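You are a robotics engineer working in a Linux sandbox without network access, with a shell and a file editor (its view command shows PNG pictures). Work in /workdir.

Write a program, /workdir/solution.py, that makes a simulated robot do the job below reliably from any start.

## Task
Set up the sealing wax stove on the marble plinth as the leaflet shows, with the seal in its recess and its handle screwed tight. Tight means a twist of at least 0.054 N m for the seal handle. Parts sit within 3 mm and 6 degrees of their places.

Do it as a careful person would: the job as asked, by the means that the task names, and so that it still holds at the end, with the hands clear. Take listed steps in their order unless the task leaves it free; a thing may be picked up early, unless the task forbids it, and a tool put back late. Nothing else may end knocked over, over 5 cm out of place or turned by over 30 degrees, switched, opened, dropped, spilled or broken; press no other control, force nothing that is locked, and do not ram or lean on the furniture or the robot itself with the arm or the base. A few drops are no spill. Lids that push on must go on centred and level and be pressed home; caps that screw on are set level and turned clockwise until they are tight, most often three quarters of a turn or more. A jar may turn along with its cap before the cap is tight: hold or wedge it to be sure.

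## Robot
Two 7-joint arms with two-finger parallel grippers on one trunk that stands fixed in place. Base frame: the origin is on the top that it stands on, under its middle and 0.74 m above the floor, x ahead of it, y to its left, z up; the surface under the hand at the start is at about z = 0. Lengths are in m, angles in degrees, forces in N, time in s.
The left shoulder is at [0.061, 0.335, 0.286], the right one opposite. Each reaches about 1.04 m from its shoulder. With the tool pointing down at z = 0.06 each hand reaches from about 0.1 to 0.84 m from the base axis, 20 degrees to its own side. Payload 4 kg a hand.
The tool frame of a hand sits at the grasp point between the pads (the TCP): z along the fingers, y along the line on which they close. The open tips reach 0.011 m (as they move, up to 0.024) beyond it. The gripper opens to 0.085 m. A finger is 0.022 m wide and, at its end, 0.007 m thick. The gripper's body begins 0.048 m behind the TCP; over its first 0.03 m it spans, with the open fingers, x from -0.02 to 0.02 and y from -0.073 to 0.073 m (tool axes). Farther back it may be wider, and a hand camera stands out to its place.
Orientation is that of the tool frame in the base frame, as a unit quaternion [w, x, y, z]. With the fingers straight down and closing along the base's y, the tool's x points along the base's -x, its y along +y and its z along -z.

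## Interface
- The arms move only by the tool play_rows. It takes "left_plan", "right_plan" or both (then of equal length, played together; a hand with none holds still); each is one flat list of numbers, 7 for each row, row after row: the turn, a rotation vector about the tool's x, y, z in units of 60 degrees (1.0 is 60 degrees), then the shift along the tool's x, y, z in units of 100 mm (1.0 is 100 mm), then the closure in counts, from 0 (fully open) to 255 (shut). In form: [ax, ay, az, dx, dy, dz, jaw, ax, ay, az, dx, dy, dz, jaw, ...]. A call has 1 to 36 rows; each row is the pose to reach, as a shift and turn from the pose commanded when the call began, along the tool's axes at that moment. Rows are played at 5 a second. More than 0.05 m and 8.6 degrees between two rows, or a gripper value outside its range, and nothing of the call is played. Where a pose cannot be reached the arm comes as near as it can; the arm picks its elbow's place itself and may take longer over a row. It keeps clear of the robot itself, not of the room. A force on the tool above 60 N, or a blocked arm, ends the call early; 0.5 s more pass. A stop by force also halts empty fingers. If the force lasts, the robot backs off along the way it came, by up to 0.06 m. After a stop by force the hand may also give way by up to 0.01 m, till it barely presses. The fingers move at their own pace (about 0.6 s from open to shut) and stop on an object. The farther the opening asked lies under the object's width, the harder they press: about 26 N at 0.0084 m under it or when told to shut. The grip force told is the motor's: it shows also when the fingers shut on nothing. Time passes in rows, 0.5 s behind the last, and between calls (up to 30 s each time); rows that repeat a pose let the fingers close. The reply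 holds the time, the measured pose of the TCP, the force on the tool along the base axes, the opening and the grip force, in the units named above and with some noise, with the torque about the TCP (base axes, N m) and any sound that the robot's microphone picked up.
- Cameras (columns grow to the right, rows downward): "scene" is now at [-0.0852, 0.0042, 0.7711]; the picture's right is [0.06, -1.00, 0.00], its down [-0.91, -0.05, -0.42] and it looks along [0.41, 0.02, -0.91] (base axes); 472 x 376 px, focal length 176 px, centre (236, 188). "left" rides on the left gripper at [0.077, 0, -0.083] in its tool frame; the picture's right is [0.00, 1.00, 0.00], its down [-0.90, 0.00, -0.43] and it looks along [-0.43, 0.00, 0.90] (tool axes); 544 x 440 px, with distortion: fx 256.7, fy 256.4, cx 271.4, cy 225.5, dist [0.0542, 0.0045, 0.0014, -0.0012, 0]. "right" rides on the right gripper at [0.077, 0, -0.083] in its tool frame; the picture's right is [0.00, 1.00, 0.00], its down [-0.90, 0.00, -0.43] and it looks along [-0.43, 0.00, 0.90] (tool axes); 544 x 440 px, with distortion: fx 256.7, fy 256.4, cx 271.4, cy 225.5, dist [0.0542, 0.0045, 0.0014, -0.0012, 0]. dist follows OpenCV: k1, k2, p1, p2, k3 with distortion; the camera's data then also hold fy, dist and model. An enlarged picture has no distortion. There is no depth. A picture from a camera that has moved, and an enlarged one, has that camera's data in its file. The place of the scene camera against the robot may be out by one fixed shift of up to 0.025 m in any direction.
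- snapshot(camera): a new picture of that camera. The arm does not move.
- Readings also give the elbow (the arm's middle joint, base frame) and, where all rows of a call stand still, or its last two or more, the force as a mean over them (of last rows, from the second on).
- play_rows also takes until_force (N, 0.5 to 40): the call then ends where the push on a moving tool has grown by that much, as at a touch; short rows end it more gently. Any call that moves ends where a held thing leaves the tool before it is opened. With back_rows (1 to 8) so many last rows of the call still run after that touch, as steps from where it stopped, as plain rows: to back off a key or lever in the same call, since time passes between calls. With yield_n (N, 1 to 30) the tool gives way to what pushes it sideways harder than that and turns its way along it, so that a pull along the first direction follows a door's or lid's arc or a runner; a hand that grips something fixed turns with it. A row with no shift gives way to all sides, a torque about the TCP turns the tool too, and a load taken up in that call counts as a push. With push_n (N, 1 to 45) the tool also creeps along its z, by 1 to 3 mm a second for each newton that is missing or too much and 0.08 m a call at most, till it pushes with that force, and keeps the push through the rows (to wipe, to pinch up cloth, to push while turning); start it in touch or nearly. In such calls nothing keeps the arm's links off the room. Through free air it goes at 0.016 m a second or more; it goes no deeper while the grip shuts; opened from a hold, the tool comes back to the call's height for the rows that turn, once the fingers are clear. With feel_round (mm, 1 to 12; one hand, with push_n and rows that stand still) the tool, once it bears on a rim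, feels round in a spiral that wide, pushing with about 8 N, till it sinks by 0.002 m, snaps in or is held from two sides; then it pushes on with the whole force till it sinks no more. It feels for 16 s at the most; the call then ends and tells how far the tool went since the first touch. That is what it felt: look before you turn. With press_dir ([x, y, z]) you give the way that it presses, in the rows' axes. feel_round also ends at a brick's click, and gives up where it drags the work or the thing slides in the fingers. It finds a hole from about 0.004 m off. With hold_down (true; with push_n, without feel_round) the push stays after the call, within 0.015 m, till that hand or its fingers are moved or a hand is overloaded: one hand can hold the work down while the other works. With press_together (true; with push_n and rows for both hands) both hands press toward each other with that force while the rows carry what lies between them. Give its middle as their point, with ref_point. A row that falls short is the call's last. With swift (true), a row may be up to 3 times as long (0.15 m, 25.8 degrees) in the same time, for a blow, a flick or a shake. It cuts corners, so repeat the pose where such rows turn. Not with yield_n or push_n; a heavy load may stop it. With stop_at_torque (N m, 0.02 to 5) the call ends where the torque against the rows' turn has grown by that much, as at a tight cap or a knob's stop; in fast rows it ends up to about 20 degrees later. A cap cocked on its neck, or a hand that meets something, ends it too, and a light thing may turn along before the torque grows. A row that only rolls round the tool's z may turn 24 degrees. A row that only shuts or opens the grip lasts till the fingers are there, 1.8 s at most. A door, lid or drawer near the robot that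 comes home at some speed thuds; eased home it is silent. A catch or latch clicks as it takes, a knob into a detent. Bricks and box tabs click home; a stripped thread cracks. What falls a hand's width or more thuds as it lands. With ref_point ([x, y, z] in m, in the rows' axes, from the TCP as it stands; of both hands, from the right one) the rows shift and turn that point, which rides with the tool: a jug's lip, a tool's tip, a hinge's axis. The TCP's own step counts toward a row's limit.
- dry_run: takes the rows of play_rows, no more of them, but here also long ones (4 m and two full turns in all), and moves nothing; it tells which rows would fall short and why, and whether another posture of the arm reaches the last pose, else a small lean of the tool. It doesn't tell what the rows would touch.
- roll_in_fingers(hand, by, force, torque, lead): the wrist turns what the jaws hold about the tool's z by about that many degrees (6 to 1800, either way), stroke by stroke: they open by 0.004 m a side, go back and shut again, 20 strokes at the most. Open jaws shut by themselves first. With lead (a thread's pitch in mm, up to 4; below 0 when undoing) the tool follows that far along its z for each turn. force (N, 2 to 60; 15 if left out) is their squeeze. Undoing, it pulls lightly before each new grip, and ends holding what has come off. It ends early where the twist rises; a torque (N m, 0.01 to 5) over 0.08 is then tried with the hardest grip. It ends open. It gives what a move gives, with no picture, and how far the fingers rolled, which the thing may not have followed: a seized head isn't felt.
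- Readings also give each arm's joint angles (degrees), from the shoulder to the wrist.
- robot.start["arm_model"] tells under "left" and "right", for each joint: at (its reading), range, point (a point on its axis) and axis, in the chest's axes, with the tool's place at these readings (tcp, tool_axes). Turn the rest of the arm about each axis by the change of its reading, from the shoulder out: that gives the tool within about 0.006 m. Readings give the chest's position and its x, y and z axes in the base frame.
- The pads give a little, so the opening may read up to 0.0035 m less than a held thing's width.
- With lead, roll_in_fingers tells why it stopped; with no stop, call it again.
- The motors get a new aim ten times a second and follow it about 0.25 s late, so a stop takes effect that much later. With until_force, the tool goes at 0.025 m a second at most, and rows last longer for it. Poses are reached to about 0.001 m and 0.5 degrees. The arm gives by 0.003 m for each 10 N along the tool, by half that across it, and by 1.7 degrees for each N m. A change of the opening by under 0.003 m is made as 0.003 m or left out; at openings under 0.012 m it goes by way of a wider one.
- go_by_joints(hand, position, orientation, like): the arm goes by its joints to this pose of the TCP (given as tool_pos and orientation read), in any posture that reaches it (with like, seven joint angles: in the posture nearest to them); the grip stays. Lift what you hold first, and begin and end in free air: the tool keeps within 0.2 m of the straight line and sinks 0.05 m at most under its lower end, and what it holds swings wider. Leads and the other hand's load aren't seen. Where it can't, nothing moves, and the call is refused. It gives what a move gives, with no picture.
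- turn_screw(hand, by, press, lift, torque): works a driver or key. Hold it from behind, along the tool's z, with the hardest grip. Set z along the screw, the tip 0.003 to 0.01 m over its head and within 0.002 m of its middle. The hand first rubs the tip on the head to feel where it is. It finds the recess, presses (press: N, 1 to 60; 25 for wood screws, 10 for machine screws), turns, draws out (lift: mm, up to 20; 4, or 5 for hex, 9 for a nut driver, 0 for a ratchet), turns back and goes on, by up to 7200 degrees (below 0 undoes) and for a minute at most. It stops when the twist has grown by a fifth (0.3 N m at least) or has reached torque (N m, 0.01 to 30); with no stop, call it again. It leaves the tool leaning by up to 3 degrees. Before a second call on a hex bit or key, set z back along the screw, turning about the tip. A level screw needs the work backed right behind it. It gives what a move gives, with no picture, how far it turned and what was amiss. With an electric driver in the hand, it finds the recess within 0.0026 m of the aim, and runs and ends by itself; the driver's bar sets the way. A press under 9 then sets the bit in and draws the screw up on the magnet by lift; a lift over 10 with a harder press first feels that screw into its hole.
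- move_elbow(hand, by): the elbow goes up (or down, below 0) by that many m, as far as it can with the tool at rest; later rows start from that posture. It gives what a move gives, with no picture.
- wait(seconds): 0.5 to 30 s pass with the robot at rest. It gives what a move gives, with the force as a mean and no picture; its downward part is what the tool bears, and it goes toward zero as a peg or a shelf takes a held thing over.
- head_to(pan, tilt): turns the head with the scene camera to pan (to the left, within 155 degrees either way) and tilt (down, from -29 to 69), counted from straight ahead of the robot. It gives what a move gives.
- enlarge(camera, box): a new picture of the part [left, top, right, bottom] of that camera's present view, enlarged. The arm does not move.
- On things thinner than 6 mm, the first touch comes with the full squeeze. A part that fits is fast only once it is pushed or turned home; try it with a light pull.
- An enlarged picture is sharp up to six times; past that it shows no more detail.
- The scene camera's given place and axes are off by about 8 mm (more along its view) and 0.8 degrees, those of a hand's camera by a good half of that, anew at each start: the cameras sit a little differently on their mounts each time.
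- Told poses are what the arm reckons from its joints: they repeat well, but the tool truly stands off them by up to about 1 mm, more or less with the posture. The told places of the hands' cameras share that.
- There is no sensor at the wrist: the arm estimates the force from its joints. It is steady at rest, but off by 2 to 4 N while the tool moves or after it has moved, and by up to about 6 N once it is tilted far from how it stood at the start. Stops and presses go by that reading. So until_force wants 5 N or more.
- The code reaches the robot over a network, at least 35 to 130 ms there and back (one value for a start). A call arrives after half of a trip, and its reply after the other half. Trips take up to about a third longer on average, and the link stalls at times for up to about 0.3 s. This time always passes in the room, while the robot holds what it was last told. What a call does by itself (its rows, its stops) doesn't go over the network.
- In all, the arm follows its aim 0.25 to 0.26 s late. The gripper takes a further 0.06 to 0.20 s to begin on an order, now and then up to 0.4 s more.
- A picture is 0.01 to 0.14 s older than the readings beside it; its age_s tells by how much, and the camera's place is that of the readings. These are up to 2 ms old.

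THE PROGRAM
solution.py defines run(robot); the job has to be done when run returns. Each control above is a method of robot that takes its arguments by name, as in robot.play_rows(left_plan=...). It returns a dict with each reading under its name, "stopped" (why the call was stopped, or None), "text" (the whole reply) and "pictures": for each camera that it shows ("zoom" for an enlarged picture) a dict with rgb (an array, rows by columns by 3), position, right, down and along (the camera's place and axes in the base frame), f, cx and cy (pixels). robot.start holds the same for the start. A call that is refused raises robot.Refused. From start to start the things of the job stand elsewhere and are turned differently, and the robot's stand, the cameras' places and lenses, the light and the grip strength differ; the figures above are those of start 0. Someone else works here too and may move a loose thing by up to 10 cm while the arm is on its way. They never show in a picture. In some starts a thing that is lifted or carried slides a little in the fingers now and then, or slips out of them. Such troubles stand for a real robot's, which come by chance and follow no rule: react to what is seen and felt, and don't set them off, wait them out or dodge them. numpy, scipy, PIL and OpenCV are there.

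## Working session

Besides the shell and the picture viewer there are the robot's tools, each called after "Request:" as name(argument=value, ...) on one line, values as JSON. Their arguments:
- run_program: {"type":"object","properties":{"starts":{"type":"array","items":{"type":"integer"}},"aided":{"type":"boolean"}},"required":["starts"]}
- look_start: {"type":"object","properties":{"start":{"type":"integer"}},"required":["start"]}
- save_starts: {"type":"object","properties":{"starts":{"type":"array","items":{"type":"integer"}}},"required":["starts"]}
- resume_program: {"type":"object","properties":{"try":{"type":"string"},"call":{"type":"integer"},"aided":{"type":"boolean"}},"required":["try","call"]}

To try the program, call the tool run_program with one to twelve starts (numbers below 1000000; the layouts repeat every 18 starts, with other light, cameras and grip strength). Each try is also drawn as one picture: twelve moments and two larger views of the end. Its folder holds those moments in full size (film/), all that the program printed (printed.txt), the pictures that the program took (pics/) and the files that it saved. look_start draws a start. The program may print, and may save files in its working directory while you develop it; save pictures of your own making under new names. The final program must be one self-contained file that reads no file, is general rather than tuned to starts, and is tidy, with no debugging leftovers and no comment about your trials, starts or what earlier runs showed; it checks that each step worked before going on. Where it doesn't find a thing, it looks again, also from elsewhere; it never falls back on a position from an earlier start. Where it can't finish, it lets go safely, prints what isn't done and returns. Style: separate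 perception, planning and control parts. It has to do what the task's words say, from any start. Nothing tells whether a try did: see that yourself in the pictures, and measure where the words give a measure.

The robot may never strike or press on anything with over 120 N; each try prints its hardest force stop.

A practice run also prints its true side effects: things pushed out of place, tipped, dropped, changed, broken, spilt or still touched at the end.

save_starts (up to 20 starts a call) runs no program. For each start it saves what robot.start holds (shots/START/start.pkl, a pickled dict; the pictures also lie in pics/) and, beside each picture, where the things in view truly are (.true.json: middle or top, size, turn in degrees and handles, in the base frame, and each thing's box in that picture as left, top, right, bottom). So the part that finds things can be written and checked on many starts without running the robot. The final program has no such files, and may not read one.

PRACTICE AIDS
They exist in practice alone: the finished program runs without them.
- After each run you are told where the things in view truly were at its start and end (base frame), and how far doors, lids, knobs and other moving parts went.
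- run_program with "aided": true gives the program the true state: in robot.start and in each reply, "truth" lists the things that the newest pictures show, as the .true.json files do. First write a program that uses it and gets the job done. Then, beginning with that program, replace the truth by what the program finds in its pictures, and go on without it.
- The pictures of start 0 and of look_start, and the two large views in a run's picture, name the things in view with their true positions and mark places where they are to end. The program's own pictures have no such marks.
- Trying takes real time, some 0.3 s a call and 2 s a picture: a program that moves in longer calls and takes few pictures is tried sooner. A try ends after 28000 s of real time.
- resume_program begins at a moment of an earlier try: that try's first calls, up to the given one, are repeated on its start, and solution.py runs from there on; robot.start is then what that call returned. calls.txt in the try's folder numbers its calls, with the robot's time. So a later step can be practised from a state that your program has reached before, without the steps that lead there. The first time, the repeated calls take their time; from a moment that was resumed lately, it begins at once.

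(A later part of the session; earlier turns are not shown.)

```bash
cd /workdir && ls -la . src dev && wc -l src/*.py && cat src/50_job.py
```

```text
.:
total 124
drwxr-xr-x  8 agent agent  4096 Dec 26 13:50 .
drwxr-xr-x 22 root  root   4096 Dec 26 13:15 ..
drwxr-xr-x  2 agent agent  4096 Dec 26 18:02 dev
drwxr-xr-x  2 agent agent  4096 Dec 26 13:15 pics
drwxr-xr-x 45 agent agent  4096 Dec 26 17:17 runs
drwxr-xr-x 23 agent agent  4096 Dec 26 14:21 shots
-rw-r--r--  1 agent agent 91210 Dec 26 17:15 solution.py
drwxr-xr-x  2 agent agent  4096 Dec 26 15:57 src
drwxr-xr-x  3 agent agent  4096 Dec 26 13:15 start0

dev:
total 10872
drwxr-xr-x 2 agent agent    4096 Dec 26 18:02 .
drwxr-xr-x 8 agent agent    4096 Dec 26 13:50 ..
-rw-r--r-- 1 agent agent     969 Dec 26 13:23 a.py
-rw-r--r-- 1 agent agent    1630 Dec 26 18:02 at.py
-rw-r--r-- 1 agent agent     395 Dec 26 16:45 build.py
-rw-r--r-- 1 agent agent    1252 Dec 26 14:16 c1.py
-rw-r--r-- 1 agent agent     184 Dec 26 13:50 cal11.npy
-rw-r--r-- 1 agent agent     905 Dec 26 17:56 calls.py
-rw-r--r-- 1 agent agent     259 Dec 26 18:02 ed.py
-rw-r--r-- 1 agent agent    1727 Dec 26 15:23 env.py
-rw-r--r-- 1 agent agent   10290 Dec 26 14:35 exp10.py
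-rw-r--r-- 1 agent agent    8776 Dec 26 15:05 exp12.py
-rw-r--r-- 1 agent agent    9423 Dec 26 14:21 exp8.py
-rw-r--r-- 1 agent agent 2324047 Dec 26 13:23 g1.png
-rw-r--r-- 1 agent agent 2398220 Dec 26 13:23 g2.png
-rw-r--r-- 1 agent agent    6008 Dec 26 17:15 hooks.py
-rw-r--r-- 1 agent agent    3777 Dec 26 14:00 kin0.py
-rw-r--r-- 1 agent agent    1542 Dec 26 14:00 lib0.py
-rw-r--r-- 1 agent agent    4141 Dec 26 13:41 m1.py
-rw-r--r-- 1 agent agent    3469 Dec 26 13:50 m2.py
-rw-r--r-- 1 agent agent    1559 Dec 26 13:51 m3.py
-rw-r--r-- 1 agent agent     596 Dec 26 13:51 m4.py
-rw-r--r-- 1 agent agent    2379 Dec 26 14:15 m5.py
-rw-r--r-- 1 agent agent    1966 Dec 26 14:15 m6.py
-rw-r--r-- 1 agent agent     348 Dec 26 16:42 par.sh
-rw-r--r-- 1 agent agent    1442 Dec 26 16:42 rec.py
-rw-r--r-- 1 agent agent    1611 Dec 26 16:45 replay.py
-rw-r--r-- 1 agent agent    3171 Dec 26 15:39 scene0.pkl
-rw-r--r-- 1 agent agent    3171 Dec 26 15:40 scene1.pkl
-rw-r--r-- 1 agent agent    3171 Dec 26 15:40 scene10.pkl
-rw-r--r-- 1 agent agent    3171 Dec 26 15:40 scene11.pkl
-rw-r--r-- 1 agent agent    3171 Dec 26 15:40 scene12.pkl
-rw-r--r-- 1 agent agent    3171 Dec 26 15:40 scene13.pkl
-rw-r--r-- 1 agent agent    3171 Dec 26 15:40 scene14.pkl
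-rw-r--r-- 1 agent agent    3171 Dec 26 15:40 scene2.pkl
-rw-r--r-- 1 agent agent    3171 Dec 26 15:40 scene3.pkl
-rw-r--r-- 1 agent agent    3171 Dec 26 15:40 scene5.pkl
-rw-r--r-- 1 agent agent    3171 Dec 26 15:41 scene6.pkl
-rw-r--r-- 1 agent agent    3171 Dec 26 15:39 scene7.pkl
-rw-r--r-- 1 agent agent     478 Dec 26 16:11 sheet.py
-rw-r--r-- 1 agent agent     397 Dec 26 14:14 show.py
-rw-r--r-- 1 agent agent    1192 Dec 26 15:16 t1.py
-rw-r--r-- 1 agent agent    1404 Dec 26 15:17 t2.py
-rw-r--r-- 1 agent agent     314 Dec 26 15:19 t3.py
-rw-r--r-- 1 agent agent    1660 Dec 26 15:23 t4.py
-rw-r--r-- 1 agent agent    1260 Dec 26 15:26 t5.py
-rw-r--r-- 1 agent agent    1381 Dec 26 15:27 t6.py
-rw-r--r-- 1 agent agent     875 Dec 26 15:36 t7.py
-rw-r--r-- 1 agent agent    3559 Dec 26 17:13 t8.py
-rw-r--r-- 1 agent agent    1031 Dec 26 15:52 t9.py
-rw-r--r-- 1 agent agent     344 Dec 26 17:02 tr.sh
-rw-r--r-- 1 agent agent     893 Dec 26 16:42 u1.py
-rw-r--r-- 1 agent agent    1028 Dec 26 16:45 u2.py
-rw-r--r-- 1 agent agent     661 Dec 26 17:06 u3.py
-rw-r--r-- 1 agent agent     809 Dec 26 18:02 u4.py
-rw-r--r-- 1 agent agent 1944756 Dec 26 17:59 v.png
-rw-r--r-- 1 agent agent 1933079 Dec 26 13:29 v0.png
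-rw-r--r-- 1 agent agent 1917859 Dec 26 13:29 v1.png
-rw-r--r-- 1 agent agent  354258 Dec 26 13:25 v2.png

src:
total 100
drwxr-xr-x 2 agent agent  4096 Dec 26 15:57 .
drwxr-xr-x 8 agent agent  4096 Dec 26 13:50 ..
-rw-r--r-- 1 agent agent 15724 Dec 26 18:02 10_geometry.py
-rw-r--r-- 1 agent agent 14393 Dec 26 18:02 20_perception.py
-rw-r--r-- 1 agent agent 10271 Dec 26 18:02 25_scene.py
-rw-r--r-- 1 agent agent 20306 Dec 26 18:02 30_planning.py
-rw-r--r-- 1 agent agent  7971 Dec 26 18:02 40_control.py
-rw-r--r-- 1 agent agent 18519 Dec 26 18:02 50_job.py
  383 src/10_geometry.py
  261 src/20_perception.py
  172 src/25_scene.py
  392 src/30_planning.py
  197 src/40_control.py
  371 src/50_job.py
 1776 total


# ======================================================================================
# The job: finding the parts, and setting them in their seats in the leaflet's order
# ======================================================================================

# Each part with its seat in the plinth's frame.
LEAFLET_STEPS = [(TEA_LIGHT, at(RING_X, 0, 24))] + [(PILLAR, at(RING_X + x, y, 15)) for x, y in CORNERS]
LEAFLET_STEPS += [(PLATE, at(RING_X, 0, 72)), (SPOON, at(RING_X, 0, 80)),
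                  (HEAD, at(RECESS_X, 0, 18)), (HANDLE, at(RECESS_X, 0, 41))]
SCREWED_HOME = at(RECESS_X, 0, 36)
THREAD_PITCH, TIGHT = 1.25, 0.15  # mm, N m
LIFT, HOVER = 45 * MM, 35 * MM
MOST_MISSES = 2  # of its seat, after which a part is set down and taken anew
PLAIN = 0.58  # a fit with this much support leaves no doubt


class Watcher:
    """Keeps the scene true to what the hand cameras see."""

    def __init__(self, arms, scene):
        self.arms, self.scene = arms, scene
        self.plinth, self.seated = Thing(PLINTH, np.eye(4)), {}

    def survey(self, parts):
        """Looks over the table with both hands, and finds the board, the plinth and the parts."""
        wide = self.find_board()
        holders = [thing for thing in self.scene.things if thing.shape is HOLDER]
        for pillar, holder in zip([part for part in parts if part.shape is PILLAR], holders):
            self.scene.record(pillar, holder.pose @ at(0, 0, 2), [])
        order = [PILLAR, PLINTH, PLATE, TEA_LIGHT, SPOON, HANDLE, HEAD]
        things = sorted([self.plinth] + parts, key=lambda thing: order.index(thing.shape))
        for thing in [thing for thing in things if thing not in self.scene.things and not self.identify(thing, wide)]:
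            thing.pose = self.scene.board.pose
            with suppress(Trouble):
                self.search(thing)

    def find_board(self):
        """Calibrates the cameras and places the board; gives each arm's wide view."""
        pad_pictures = {arm: [arm.picture(FINGER_BOX)] for arm in self.arms}
        for offset in np.array([(0, 0, 0), (0.04, -0.05, 0), (0.04, 0.05, 0)]):
            wide = {}
            for arm in sorted(self.arms, key=lambda arm: abs(arm.pose[1, 3])):
                self.arms.travel(arm, vantage(TABLE_HALVES[arm.side] + offset, 0.43, lean=7))
            for arm in self.arms:
                picture = arm.picture(WIDE_BOX)
                pad_pictures[arm].append(arm.picture(FINGER_BOX))
                nominal = Camera(CAMERA_MOUNT, board_blue(picture["rgb"]))
                mount, _ = max((calibrate(pads, nominal, arm.gap) for pads in pad_pictures[arm]), key=lambda c: c[1])
                arm.camera = Camera(mount, nominal.blue)
                wide[arm] = View(picture, arm.camera, arm.pose, arm.gap)
            if self.scene.find_board(list(wide.values())) > 0.28:
                return wide
        self.scene.board = None
        raise Trouble("the board isn't to be seen")

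    def accept(self, thing, found, views):
        """Records a fit if the views bear it out, for which less will do where the thing was expected."""
        expected = thing in self.scene.things and effort(thing.pose, found.pose) < 0.012
        if not self.scene.is_real(thing.shape, found, self.scene.others(thing, *self.riders(thing)), expected):
            return False
        self.scene.record(thing, found.pose, views)
        for part, place in self.seated.items():
            part.pose = self.plinth.pose @ place
        return True

    def riders(self, thing):
        return list(self.seated) if thing is self.plinth else []

    def identify(self, thing, wide):
        """Whether the thing is at one of the places that look like it in the arms' wide views."""
        shape, others, sightings = thing.shape, self.scene.others(thing, *self.riders(thing)), []
        for rough in self.scene.spot(shape, list(wide.values()), others)[:4]:
            middle = carry(rough, shape.middle)
            for arm in sorted(wide, key=lambda arm: length(arm.pose[:3, 3] - middle)):
                if box := arm.camera.box(arm.pose, middle, 1.25 * shape.radius + 15 * MM):
                    views = [arm.view(box)]
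                    found = self.scene.recognise(shape, rough, views, others)
                    if found.support[0] > PLAIN and self.accept(thing, found, views):
                        return True
                    sightings.append((found, views))
        return any(self.accept(thing, *sighting) for sighting in sorted(sightings, key=lambda s: -s[0].support[0]))

    def search(self, thing):
        """Looks for a thing that isn't where it was, from one lookout after another."""
        free = [arm.side for arm in self.arms if not arm.load]
        for side, tool in lookouts(free, thing.middle):
            arm = self.arms.take_turn(side)
            if self.arms.travel(arm, tool, WIDE_OPEN):
                arm.set_jaws(WIDE_OPEN)
                if self.identify(thing, {arm: arm.view(WIDE_BOX)}):
                    return
        raise Hopeless(f"the {thing.shape.name} isn't to be seen anywhere")

    def lose(self, thing):
        self.scene.things = self.scene.others(thing)

    def know(self, thing):
        if thing not in self.scene.things:
            self.search(thing)

    def locate(self, arm, part):
        """Places a part exactly, from close by."""
        views, others = [arm.look(part.middle, part.shape.radius + 25 * MM)], self.scene.others(part)
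        if part in self.seated:
            self.sight_plinth(arm, views[0])
            return
        found = self.scene.settle(part.shape, part.pose, views, others)
        if part.shape is HEAD or found.support[0] < PLAIN:
            if found.support[0] > 0.25 and length(carry(found.pose, part.shape.middle) - part.middle) < 7 * MM:
                views = part.views[-2:] + views
            found = self.scene.recognise(part.shape, part.pose, views, others)
        if found.support[-1] < 0.4 and self.identify(part, {arm: arm.view(WIDE_BOX)}):
            return
        if not self.accept(part, found, views):
            self.lose(part)
            raise Trouble("it is no longer where it was")

    def sight_plinth(self, arm, view):
        """Places the plinth exactly from a close view."""
        found = self.scene.settle(PLINTH, self.plinth.pose, [view], self.scene.others(self.plinth))
        if not self.accept(self.plinth, found, [view]):
            self.lose(self.plinth)
            self.identify(self.plinth, {arm: arm.view(WIDE_BOX)})
            raise Trouble("the plinth is no longer where it was")

    def sight_load(self, arm, view, resting=False):
        """Finds how the load sits in the fingers."""
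        part, others = arm.load, self.scene.others(arm.load)
        axes = turn(Z, heading(arm.pose[:3, 1]) - 90)[:3, :3]
        firm = (2, 0.5, 0.3, 0.5, 0.5, 0.5) if resting else (0.2, 0.2, 0.2, 0.2, 0.2, 0.2)
        found = fit(part.shape, part.pose, [view], firm, 0, others, axes)
        slid = fit(part.shape, part.pose, [view], (2, 0.5, 5, 2, 12, 2), 8 * MM, others, axes)
        part.pose = (slid if slid.support[0] > max(0.45, found.support[0] + 0.12) else found).pose
        arm.grip = arm.grip._replace(pose=inverse(part.pose) @ arm.pose)

    def observers(self, point, aslant=False):
        """Gives an arm that sees the point from close by, and then one from each other side in turn."""
        yield from [arm for arm in self.arms if length(arm.pose[:3, 3] - point) < 0.14 and not aslant]
        height, leans = (0.14, (25, 35)) if aslant else (0.19, (0, 15))
        for side, tool in vantages(SHOULDERS, point, point[2] + height, (90, -90, 0, 180), leans):
            arm = self.arms.take_turn(side)
            if self.arms.travel(arm, tool, WIDE_OPEN):
                yield arm

    def handle_height(self, handle):
        """How far the handle stands above its place on the stud, by a slanting look."""
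        for arm in self.observers(handle.middle, aslant=True):
            view = arm.look(handle.middle, HANDLE.radius + 25 * MM)
            self.sight_plinth(arm, view)
            found = fit(HANDLE, handle.pose, [view], (0.3, 0.3, 5, 0.5, 0.5, 0.5), 5 * MM, self.scene.others(handle))
            if found.support[0] > 0.3:
                return found.pose[2, 3] - handle.pose[2, 3]
        raise Trouble("it isn't to be seen on its stud")

    def is_seated(self, part):
        """Whether a part shows in its seat, at the first look or the second. If not, it counts as loose again."""
        views, others = [], self.scene.others(part)
        for arm in islice(self.observers(part.middle), 2):
            views.append(arm.look(part.middle, part.shape.radius + 35 * MM))
            self.sight_plinth(arm, views[-1])
            found = fit(part.shape, part.pose, views[-1:], (2, 2, 1, 4, 4, 4), 5 * MM, others)
            axes = slice(0 if part.shape.order else 2, 3)
            turned = angle_between(found.pose[:3, axes].T, part.pose[:3, axes].T).max()
            off = length(carry(found.pose, part.shape.middle) - part.middle)
            if found.support[0] > 0.3 and off < 2 * MM and turned < 4.5:
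                return True
        del self.seated[part]
        if views:
            self.scene.record(part, fit(part.shape, part.pose, views, (6, 6, 6, 12, 12, 12), 8 * MM, others).pose, views)
        return False


class Builder:
    """Carries the steps out, checks each, and tries again where one has gone wrong."""

    def __init__(self, robot):
        self.scene = Scene()
        self.arms = Arms(robot, self.scene)
        self.watcher = Watcher(self.arms, self.scene)
        self.plinth, self.seated = self.watcher.plinth, self.watcher.seated
        self.steps = {Thing(shape, np.eye(4)): place for shape, place in LEAFLET_STEPS}
        self.bad_picks, self.misses, self.tight = [], 0, False

    def build(self):
        """Works through the steps, and goes back to any that a last look finds undone."""
        self.watcher.survey(list(self.steps))
        for _ in range(3):
            for part, place in self.steps.items():
                if part not in self.seated:
                    self.install(part, place)
            if all(self.watcher.is_seated(part) for part in self.steps if part.shape in (SPOON, PLATE)):
                return

    def install(self, part, place):
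        self.bad_picks, self.misses = [], 0
        for _ in range(14):
            try:
                self.watcher.know(self.plinth)
                if part not in self.seated:
                    self.bring(part, place)
                elif part.shape is HANDLE:
                    self.screw_in(self.fetch(part, place))
                if part in self.seated and self.is_done(part):
                    return
            except Hopeless:
                raise
            except Trouble as trouble:
                print(f"{part.shape.name}: {trouble}")
                if isinstance(trouble, Dropped):
                    self.watcher.lose(part)
                elif isinstance(trouble, Shifted):
                    self.misses = MOST_MISSES
        raise Hopeless(f"the {part.shape.name} won't go into its seat")

    def is_done(self, part):
        if not self.watcher.is_seated(part):
            return False
        if part.shape is HANDLE:
            self.tight = self.tight and self.watcher.handle_height(part) < 2 * MM
            return self.tight
        return True

    def bring(self, part, place):
        """One try at the seat. A part that is held badly for it, or keeps missing it, is set down instead."""
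        arm = next((arm for arm in self.arms if arm.load), None)
        if not arm:
            arm = self.fetch(part, place)
            arm.move_to(raised(arm.pose, LIFT))
        place = self.carry_to_seat(arm, place) if self.misses < MOST_MISSES else None
        if place is None:
            self.set_down(arm)
            return
        self.misses += 1
        if self.insert(arm, place):
            self.seated[part], part.pose = place, self.plinth.pose @ place
            if part.shape is HANDLE:
                self.screw_in(arm)
            else:
                self.let_go(arm, arm.grip.width)

    def plans(self, part, place, arms):
        """Transfers of a lying part: to its seat, or else to where it can be taken anew."""
        joints = {arm.side: arm.joints for arm in arms}
        for goals in (lambda: seat_goals(part.shape, self.plinth.pose @ place), lambda: staging_goals(self.scene, part)):
            untried = (transfer for transfer in transfers(self.scene, part, goals(), joints) if not any(
                side == transfer.side and effort(pick, part.pose @ transfer.grip.pose) < 0.05 for side, pick in self.bad_picks))
            yield from islice(untried, 5)

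    def fetch(self, part, place):
        """Goes to the part, looks at it from close by, and grips it. Gives the arm that has it."""
        self.watcher.know(part)
        looked_from = None
        for _ in range(5):
            for side, grip, _ in self.plans(part, place, self.arms):
                arm, pick = self.arms.take_turn(side), part.pose @ grip.pose
                if looked_from == side and effort(arm.pose, pick @ STAND_OFF) < 0.06:
                    self.pick(arm, part, grip)
                    return arm
                if self.arms.travel(arm, pick @ STAND_OFF, grip.width + FINGER_PLAY, then=[pick]):
                    self.watcher.locate(arm, part)
                    looked_from = side
                    break
                self.bad_picks.append((side, pick))
            else:
                break
        if part not in self.seated:
            self.watcher.lose(part)
        self.bad_picks = []
        raise Trouble("no hand can get at it")

    def pick(self, arm, part, grip):
        pick, arm.opening = part.pose @ grip.pose, grip.width + FINGER_PLAY
        arrived = arm.creep(pick @ at(0, 0, -55), pick, 10 * MM, 2 * MM)
        if arrived:
            arm.set_jaws(0)
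        if not arrived or not arm.holds(grip.width):
            self.bad_picks.append((arm.side, pick))
            self.let_go(arm, grip.width)
            raise Trouble("the fingers didn't get hold of it")
        arm.load, arm.grip = part, grip._replace(pose=inverse(part.pose) @ arm.pose)
        self.watcher.sight_load(arm, arm.look(part.middle, part.shape.radius + 12 * MM), resting=True)

    def let_go(self, arm, width):
        arm.load = None
        arm.set_jaws(width + FINGER_PLAY)
        arm.move_to(arm.pose @ STAND_OFF)

    def carry_to(self, arm, goals, height):
        """Carries the load to so high above the best of the goals that it can get to, and gives that one."""
        self.arms.take_turn(arm.side)
        for transfer in islice(transfers(self.scene, arm.load, goals, {arm.side: arm.joints}, arm.grip), 4):
            put = transfer.goal @ arm.grip.pose
            if self.arms.travel(arm, raised(put, height), then=[put]):
                return transfer.goal
        return None

    def carry_to_seat(self, arm, place):
        goal = self.carry_to(arm, seat_goals(arm.load.shape, self.plinth.pose @ place), HOVER)
        return None if goal is None else inverse(self.plinth.pose) @ goal

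    def aim(self, arm, place):
        """The tool pose that seats the load, by a look at both it and the plinth."""
        part = arm.load
        between = (part.middle + carry(self.plinth.pose, place[:3, 3] * [1, 1, 0] + PLINTH_TOP * MM * Z)) / 2
        view = arm.look(between, max(55 * MM, part.shape.radius + 25 * MM))
        self.watcher.sight_load(arm, view)
        self.watcher.sight_plinth(arm, view)
        return self.plinth.pose @ place @ arm.grip.pose

    def insert(self, arm, place):
        """Lowers the load into its seat from above it; tells whether it went in."""
        depth, press = HANDLING[arm.load.shape].depth * MM, HANDLING[arm.load.shape].press * MM
        put = self.aim(arm, place)
        if effort(raised(put, HOVER), arm.pose) > 0.03:
            raise Trouble("it or the plinth has shifted")
        if arm.creep(raised(put, HOVER), raised(put, depth + 7 * MM), 10 * MM, 2 * MM):
            put = self.aim(arm, place)
            if arm.creep(raised(put, depth + 6 * MM), raised(put, -press), 2 * MM, press + depth / 2):
                return True
            if arm.pose[2, 3] - put[2, 3] < depth + 5 * MM:
                arm.feel_way_in()
            if arm.pose[2, 3] - put[2, 3] < depth / 2:
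                return True
        arm.move_to(raised(put, HOVER))
        return False

    def set_down(self, arm):
        """Sets the load down on the open board, to take it anew."""
        part = arm.load
        goal = self.carry_to(arm, staging_goals(self.scene, part), HOVER)
        if goal is None:
            self.misses = 0
            raise Trouble("there is no room to set it down")
        self.watcher.sight_load(arm, arm.look(part.middle, part.shape.radius + 12 * MM))
        landing = raised(arm.pose, BOARD_TOP - part.bottom)
        arm.creep(arm.pose, raised(landing, 8 * MM), 10 * MM, 2 * MM)
        arm.creep(arm.pose, raised(landing, -8 * MM), 2 * MM, 14 * MM)
        self.let_go(arm, arm.grip.width)
        part.views, self.bad_picks, self.misses = [], [], 0
        self.watcher.locate(arm, part)

    def screw_in(self, arm):
        """Rolls the held handle down its stud until the twist rises."""
        handle, arm.load = arm.load, None
        self.tight = arm.roll_till_tight(THREAD_PITCH, TIGHT)
        self.seated[handle], handle.pose = SCREWED_HOME, self.plinth.pose @ SCREWED_HOME
        self.let_go(arm, arm.grip.width)

    def withdraw(self):
        """Lays down whatever is still held, and takes both hands clear."""
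        for arm in self.arms:
            with suppress(Trouble):
                if arm.load:
                    self.set_down(arm)
        for arm in self.arms:
            with suppress(Trouble):
                self.arms.park(arm)


def run(robot):
    builder = Builder(robot)
    try:
        builder.build()
    except Trouble as trouble:
        print(f"Stopped: {trouble}")
    builder.withdraw()
    loose = dict.fromkeys(part.shape.name for part in builder.steps if part not in builder.seated)
    undone = [f"a {name} isn't in its place" for name in loose]
    undone += [] if builder.tight else ["the seal's handle isn't tight"]
    print(f"Not done: {'; '.join(undone)}." if undone else "The stove is set up and the seal's handle is tight.")
```

```bash
cd /workdir && cat src/40_control.py && cat dev/hooks.py
```

```text
# ======================================================================================
# Control: moving the arms, holding things, and taking pictures
# ======================================================================================

WIDE_OPEN = 85  # mm
TOUCH = 8  # N
WIDE_BOX, FINGER_BOX = [50, 0, 494, 359], [121, 196, 421, 439]


class Trouble(Exception):
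    """A step has gone wrong, and may be tried again."""


class Refusal(Trouble):
    """The robot wouldn't take a call."""


class Dropped(Trouble):
    """What a hand held is no longer in it."""


class Shifted(Trouble):
    """What a hand holds has slid so far that the fingers have it by another part."""


class Hopeless(Trouble):
    """Trying again won't help."""


class Arm:
    """One arm with its hand and camera. It shares the latest readings with the other arm."""

    def __init__(self, robot, side, readings):
        self.robot, self.side, self.readings = robot, side, readings
        self.chain = Chain(readings["arm_model"][side], readings["chest position"])
        self.camera = Camera(CAMERA_MOUNT)
        self.opening = WIDE_OPEN  # what the jaws are told, in mm
        self.load, self.grip = None, None
        self.at_rest = True

    def reading(self, name):
        return self.readings[f"{self.side}_{name}"]

    @property
    def pose(self):
        w, *vector = self.reading("orientation")
        return shift(self.reading("tool_pos")) @ turn(Rotation.from_quat([*vector, w]).as_rotvec(degrees=True))

    @property
    def joints(self):
        return np.array(self.reading("joint angles"))

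    @property
    def gap(self):
        return self.reading("finger_gap")

    def call(self, control, **arguments):
        try:
            reply = getattr(self.robot, control)(**arguments)
        except self.robot.Refused as refusal:
            raise Refusal(f"{control} was refused: {refusal}") from refusal
        self.readings.update(reply)
        return reply

    def act(self, control, **arguments):
        """Makes a call that moves the arm, keeps track of its load, and tells why it was stopped, if it was."""
        stopped = self.call(control, **arguments)["stopped"]
        self.at_rest = False
        if self.load:
            self.load.pose = self.pose @ inverse(self.grip.pose)
            if not self.holds(self.grip.width):
                self.call("wait", seconds=1.0)
                if self.gap > 2 * MM:
                    self.grip = self.grip._replace(width=round(self.gap / MM))
                    raise Shifted("it has slid in the fingers")
                self.load = None
                raise Dropped("it has slipped out of the fingers")
        return stopped

    def holds(self, width):
        return -4.5 < self.gap / MM - width < 2.5

    def rows(self, poses):
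        """The poses as the plan of a call that begins now."""
        into, rows, turning = inverse(self.pose), [], np.zeros(3)
        for pose in poses:
            short = rotation_vector(into @ pose)
            turning = min((short, short - 360 * unit(short)), key=lambda way: length(way - turning))
            rows += [*turning / 60, *(into @ pose)[:3, 3] / 0.1, 255 * (1 - self.opening / 85.5)]
        return {f"{self.side}_plan": [float(value) for value in rows]}

    def follow(self, poses, **options):
        for first in range(0, len(poses), 36):
            if stopped := self.act("play_rows", **self.rows(poses[first:first + 36]), **options):
                return stopped
        return None

    def check_arrival(self, target, stopped):
        distance, angle = apart(self.pose, target)
        if stopped or distance > 6 * MM or angle > 4:
            raise Trouble(f"the {self.side} hand fell short of its aim ({stopped})")

    def move_to(self, target):
        self.check_arrival(target, self.follow(line(self.pose, target)))

    def move_joints(self, joints):
        target = self.chain.stance(joints).tool
        orientation = np.roll(Rotation.from_matrix(target[:3, :3]).as_quat(), 1)
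        self.check_arrival(target, self.act("go_by_joints", hand=self.side, position=target[:3, 3].tolist(),
                                            orientation=orientation.tolist(), like=joints.tolist()))

    def creep(self, via, target, step, tolerance):
        """Goes by way of via to the target, but stops at a touch. Tells whether it came within tolerance."""
        poses = line(self.pose, via) + [via] + line(via, target, step)
        for _ in range(2):
            self.follow(poses, until_force=TOUCH)
            if apart(self.pose, target)[0] < tolerance:
                return True
            poses = line(self.pose, target, 2 * MM)
        return False

    def feel_way_in(self):
        """Feels round for the opening on whose rim the load bears, and pushes it down into it."""
        down = [float(value) for value in -self.pose[2, :3]]
        self.act("play_rows", **self.rows([self.pose] * 3), push_n=11, feel_round=4, press_dir=down)

    def roll_till_tight(self, pitch, torque):
        """Screws what is between the fingers down its thread; tells whether the twist rose to the torque."""
        for _ in range(3):
            if stopped := self.act("roll_in_fingers", hand=self.side, by=1800, lead=pitch, force=15, torque=torque):
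                return "twist" in stopped
        return False

    def set_jaws(self, opening):
        self.opening = opening
        self.act("play_rows", **self.rows([self.pose] * 2))
        self.at_rest = True

    def picture(self, box):
        if not self.at_rest:
            self.set_jaws(self.opening)
        return self.call("enlarge", camera=self.side, box=[float(value) for value in box])["pictures"]["zoom"]

    def view(self, box):
        picture = self.picture(box)
        return View(picture, self.camera, self.pose, self.gap)

    def look(self, point, radius):
        """An enlarged view of a ball about point; a wide one if that is out of sight."""
        return self.view(self.camera.box(self.pose, point, radius) or WIDE_BOX)


class Arms:
    """Both arms in the scene. While one works, the other waits at its side of the table."""

    def __init__(self, robot, scene):
        readings = dict(robot.start)
        self.scene, self.by_side = scene, {side: Arm(robot, side, readings) for side in SHOULDERS}

    def __iter__(self):
        return iter(self.by_side.values())

    def other(self, arm):
        return next(other for other in self if other is not arm)

    def travel(self, arm, target, opening=None, then=()):
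        """Takes a hand to the target, if there is a clear way and the poses in then are in reach from there."""
        other, opening = self.other(arm), arm.opening if opening is None else opening
        things = obstacles(self.scene, arm.load) + [Thing(hand(round(other.gap / MM)), other.pose)]
        things += other.chain.links(other.joints)
        load = carry(inverse(arm.grip.pose), arm.load.shape.skin[::4]) if arm.load else np.zeros((0, 3))
        gap_mm = arm.grip.width if arm.load else min(arm.opening, opening)
        for headroom in (0, 0.08, 0.16):
            ends = end_postures(arm.chain, arm.side, arm.joints, target, then)
            way = route(arm.chain, arm.joints, arm.pose, ends, things, gap_mm, load, headroom)
            if way is None:
                break
            if opening < arm.opening:
                arm.set_jaws(opening)
            with suppress(Refusal):
                for joints in way:
                    arm.move_joints(joints)
                arm.opening = opening
                return True
        return False

    def park(self, arm):
        target = parking(arm.side, arm.joints)
        if apart(arm.pose, target)[0] > 0.03 and not self.travel(arm, target):
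            raise Trouble(f"the {arm.side} arm finds no way to its side")

    def take_turn(self, side):
        arm = self.by_side[side]
        self.park(self.other(arm))
        return arm


# ---------------------------------------------------------------- development hooks
import pickle as _pickle, time as _time, traceback as _tb
_LOG, _TRACE, _ST = [], [], dict(depth=0, t=0.0, truth=[], fits=[], pics=0)
_NAMES = {'plinth': 'marble plinth', 'pillar': 'brass pillar', 'plate': 'stove plate', 'spoon': 'melting spoon', 'seal head': 'square seal head'}
_SHORT_ROLL = __SHORT_ROLL__
_ONLY = __ONLY__
def _say(text):
    _TRACE.append(f"{_ST['t']:6.1f} c{len(_LOG):<3d} p{_ST['pics']:<3d}" + ' ' * _ST['depth'] + text)
def _r(v, n=1): return str([round(float(x), n) for x in np.ravel(v)]).replace(' ', '')
class _Recorder:
    def __init__(s, robot): s._r, s.start, s.Refused = robot, robot.start, robot.Refused
    def __getattr__(s, name):
        def call(**kw):
            if name == 'roll_in_fingers' and _SHORT_ROLL: kw['by'] = 100
            try: r = getattr(s._r, name)(**kw)
            except s.Refused as e:
                _LOG.append((name, kw, str(e))); _say(f'REFUSED {name} {e}'); raise
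            k = dict(r)
            if k.get('pictures'): k['pictures'] = {n: {a: b for a, b in p.items() if a != 'rgb'} for n, p in k['pictures'].items()}
            _ST['pics'] += name == 'enlarge'
            _LOG.append((name, kw, k)); _ST['t'] = r.get('time_s', _ST['t']); _ST['truth'] = r.get('truth', _ST['truth'])
            if name == 'dry_run' and 'every row is in reach' not in r: _say('DRY ' + r['text'][:230].replace('\n', ' '))
            if r.get('stopped') and 'changed by as much' not in r['stopped']: _say(f"STOP {name} {r['stopped'][:150]}")
            for key in r:
                if 'sound' in key or 'heard' in key: _say(f'SOUND {key} {r[key]}')
            if name == 'roll_in_fingers': _say(f"rolled {r.get('fingers rolled')} strokes {r.get('strokes')}")
            if name == 'go_by_joints':
                off = np.array(r[kw['hand'] + '_joint angles']) - kw['like']
                if abs(off).max() > 4: _say(f'POSTURE off {_r(off, 0)}')
            return r
        return call
def _truth(thing):
    c = [t for t in _ST['truth'] if t['name'] == _NAMES.get(thing.shape.name, thing.shape.name)]
    if not c: return ''
    t = min(c, key=lambda t: length(np.array(t['centre']) - thing.middle))
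    return f" err{_r((thing.middle - t['centre']) / MM)} tilt {angle_between(thing.pose[:3, 2], Z):.0f}/{t['tilt']}"
def _delta(shape, a, b):
    return f"d{_r((carry(b, shape.middle) - carry(a, shape.middle)) / MM)} r{_r(rotation_vector(b @ inverse(a)))}"
def _name(a): return a.shape.name if isinstance(a, Thing) else a.side if isinstance(a, Arm) else None
def _wrap(cls, name, after=None, before=None, enter=False):
    f = getattr(cls, name)
    def g(self, *a, **k):
        head = name + '(' + ','.join(filter(None, map(_name, a))) + ')'
        pre = before(self, *a, **k) if before else None
        if enter: _say(head)
        _ST['depth'] += enter; t0 = _time.process_time()
        try: r = f(self, *a, **k)
        except Trouble as e:
            if not getattr(e, 'told', 0): _say(f'{head} TROUBLE {e}'); e.told = 1
            raise
        finally: _ST['depth'] -= enter
        if after: _say(f'{head} {after(self, r, pre, *a, **k)}' + (f' cpu{_time.process_time() - t0:.1f}' if _time.process_time() - t0 > 1.5 else ''))
        return r
    setattr(cls, name, g)
_fit, _calibrate = fit, calibrate
def fit(*a, **k):
    r = _fit(*a, **k); _ST['fits'] = _ST['fits'][-3:] + [r]; return r
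def calibrate(*a):
    r = _calibrate(*a); d = inverse(CAMERA_MOUNT) @ r[0]; _say(f'calibrate {_r(d[:3, 3] / MM)} {_r(rotation_vector(d), 2)} {r[1]:.2f}'); return r
def _pd(side, T):
    return f"{_r(T[:3, 3] / MM, 0)} lean{lean_of(T):.0f}"
_wrap(Scene, 'find_board', lambda s, r, p, *a: f'{r:.2f} {_r(s.board.pose[:3, 3] / MM)}')
_wrap(Watcher, 'accept', lambda s, r, p, th, found, views: f"{'ok' if r else 'NO'} s{_r(found.support, 2)} " + (_delta(th.shape, p, found.pose) if p is not None else _r(carry(found.pose, th.shape.middle) / MM)) + _truth(Thing(th.shape, found.pose)),
      lambda s, th, *a: th.pose.copy() if th in s.scene.things else None)
_wrap(Watcher, 'sight_load', lambda s, r, p, arm, *a, **k: f"s{_r([f.support[0] for f in _ST['fits'][-2:]], 2)} {_delta(arm.load.shape, p, arm.load.pose)} loose {_delta(arm.load.shape, p, _ST['fits'][-1].pose)} gap{arm.gap / MM:.1f}" + _truth(arm.load), lambda s, arm, *a, **k: arm.load.pose.copy())
_wrap(Watcher, 'is_seated', lambda s, r, p, part: f"{'ok' if r else 'NO'} s{_r(_ST['fits'][-1].support, 2)} {_delta(part.shape, s.plinth.pose @ p, _ST['fits'][-1].pose)}" + _truth(part), lambda s, part: s.seated[part])
_wrap(Watcher, 'handle_height', lambda s, r, p, part: f"{r / MM:.1f} s{_r(_ST['fits'][-1].support, 2)}" + _truth(part))
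_wrap(Arms, 'travel', lambda s, r, p, arm, target, *a, **k: f"{'ok' if r else 'NO'} {_pd(arm.side, target)} j{_r(arm.joints, 0)}")
_wrap(Arm, 'creep', lambda s, r, p, via, target, *a: f"{'ok' if r else 'NO'} left{_r((s.pose - target)[:3, 3] / MM)}")
_wrap(Arm, 'feel_way_in', lambda s, r, p: f"went{_r((s.pose - p)[:3, 3] / MM)}", lambda s: s.pose)
for _n in ('search', 'identify', 'locate'): _wrap(Watcher, _n, enter=True)
for _n in ('install', 'fetch', 'insert', 'set_down', 'screw_in', 'withdraw'): _wrap(Builder, _n, enter=True)
if _SHORT_ROLL:
    Builder.is_done = lambda s, part: s.watcher.is_seated(part)
if _ONLY:
    def _build(s):
        s.watcher.survey(list(s.steps))
        for part, place in s.steps.items():
            if part.shape.name.split()[-1] in _ONLY: s.install(part, place)
    Builder.build = _build
_run = run
def run(robot):
    start = {k: v for k, v in robot.start.items() if k != 'pictures'}
    try: _run(_Recorder(robot))
    except Exception: _say(_tb.format_exc()); print(_tb.format_exc()[-600:])
    finally:
        _say(f'END cpu {_time.process_time():.0f}')
        if type(robot).__name__ != 'Replay':
            _pickle.dump((start, _LOG), open('log.pkl', 'wb')); open('trace.txt', 'w').write('\n'.join(_TRACE) + '\n')
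```

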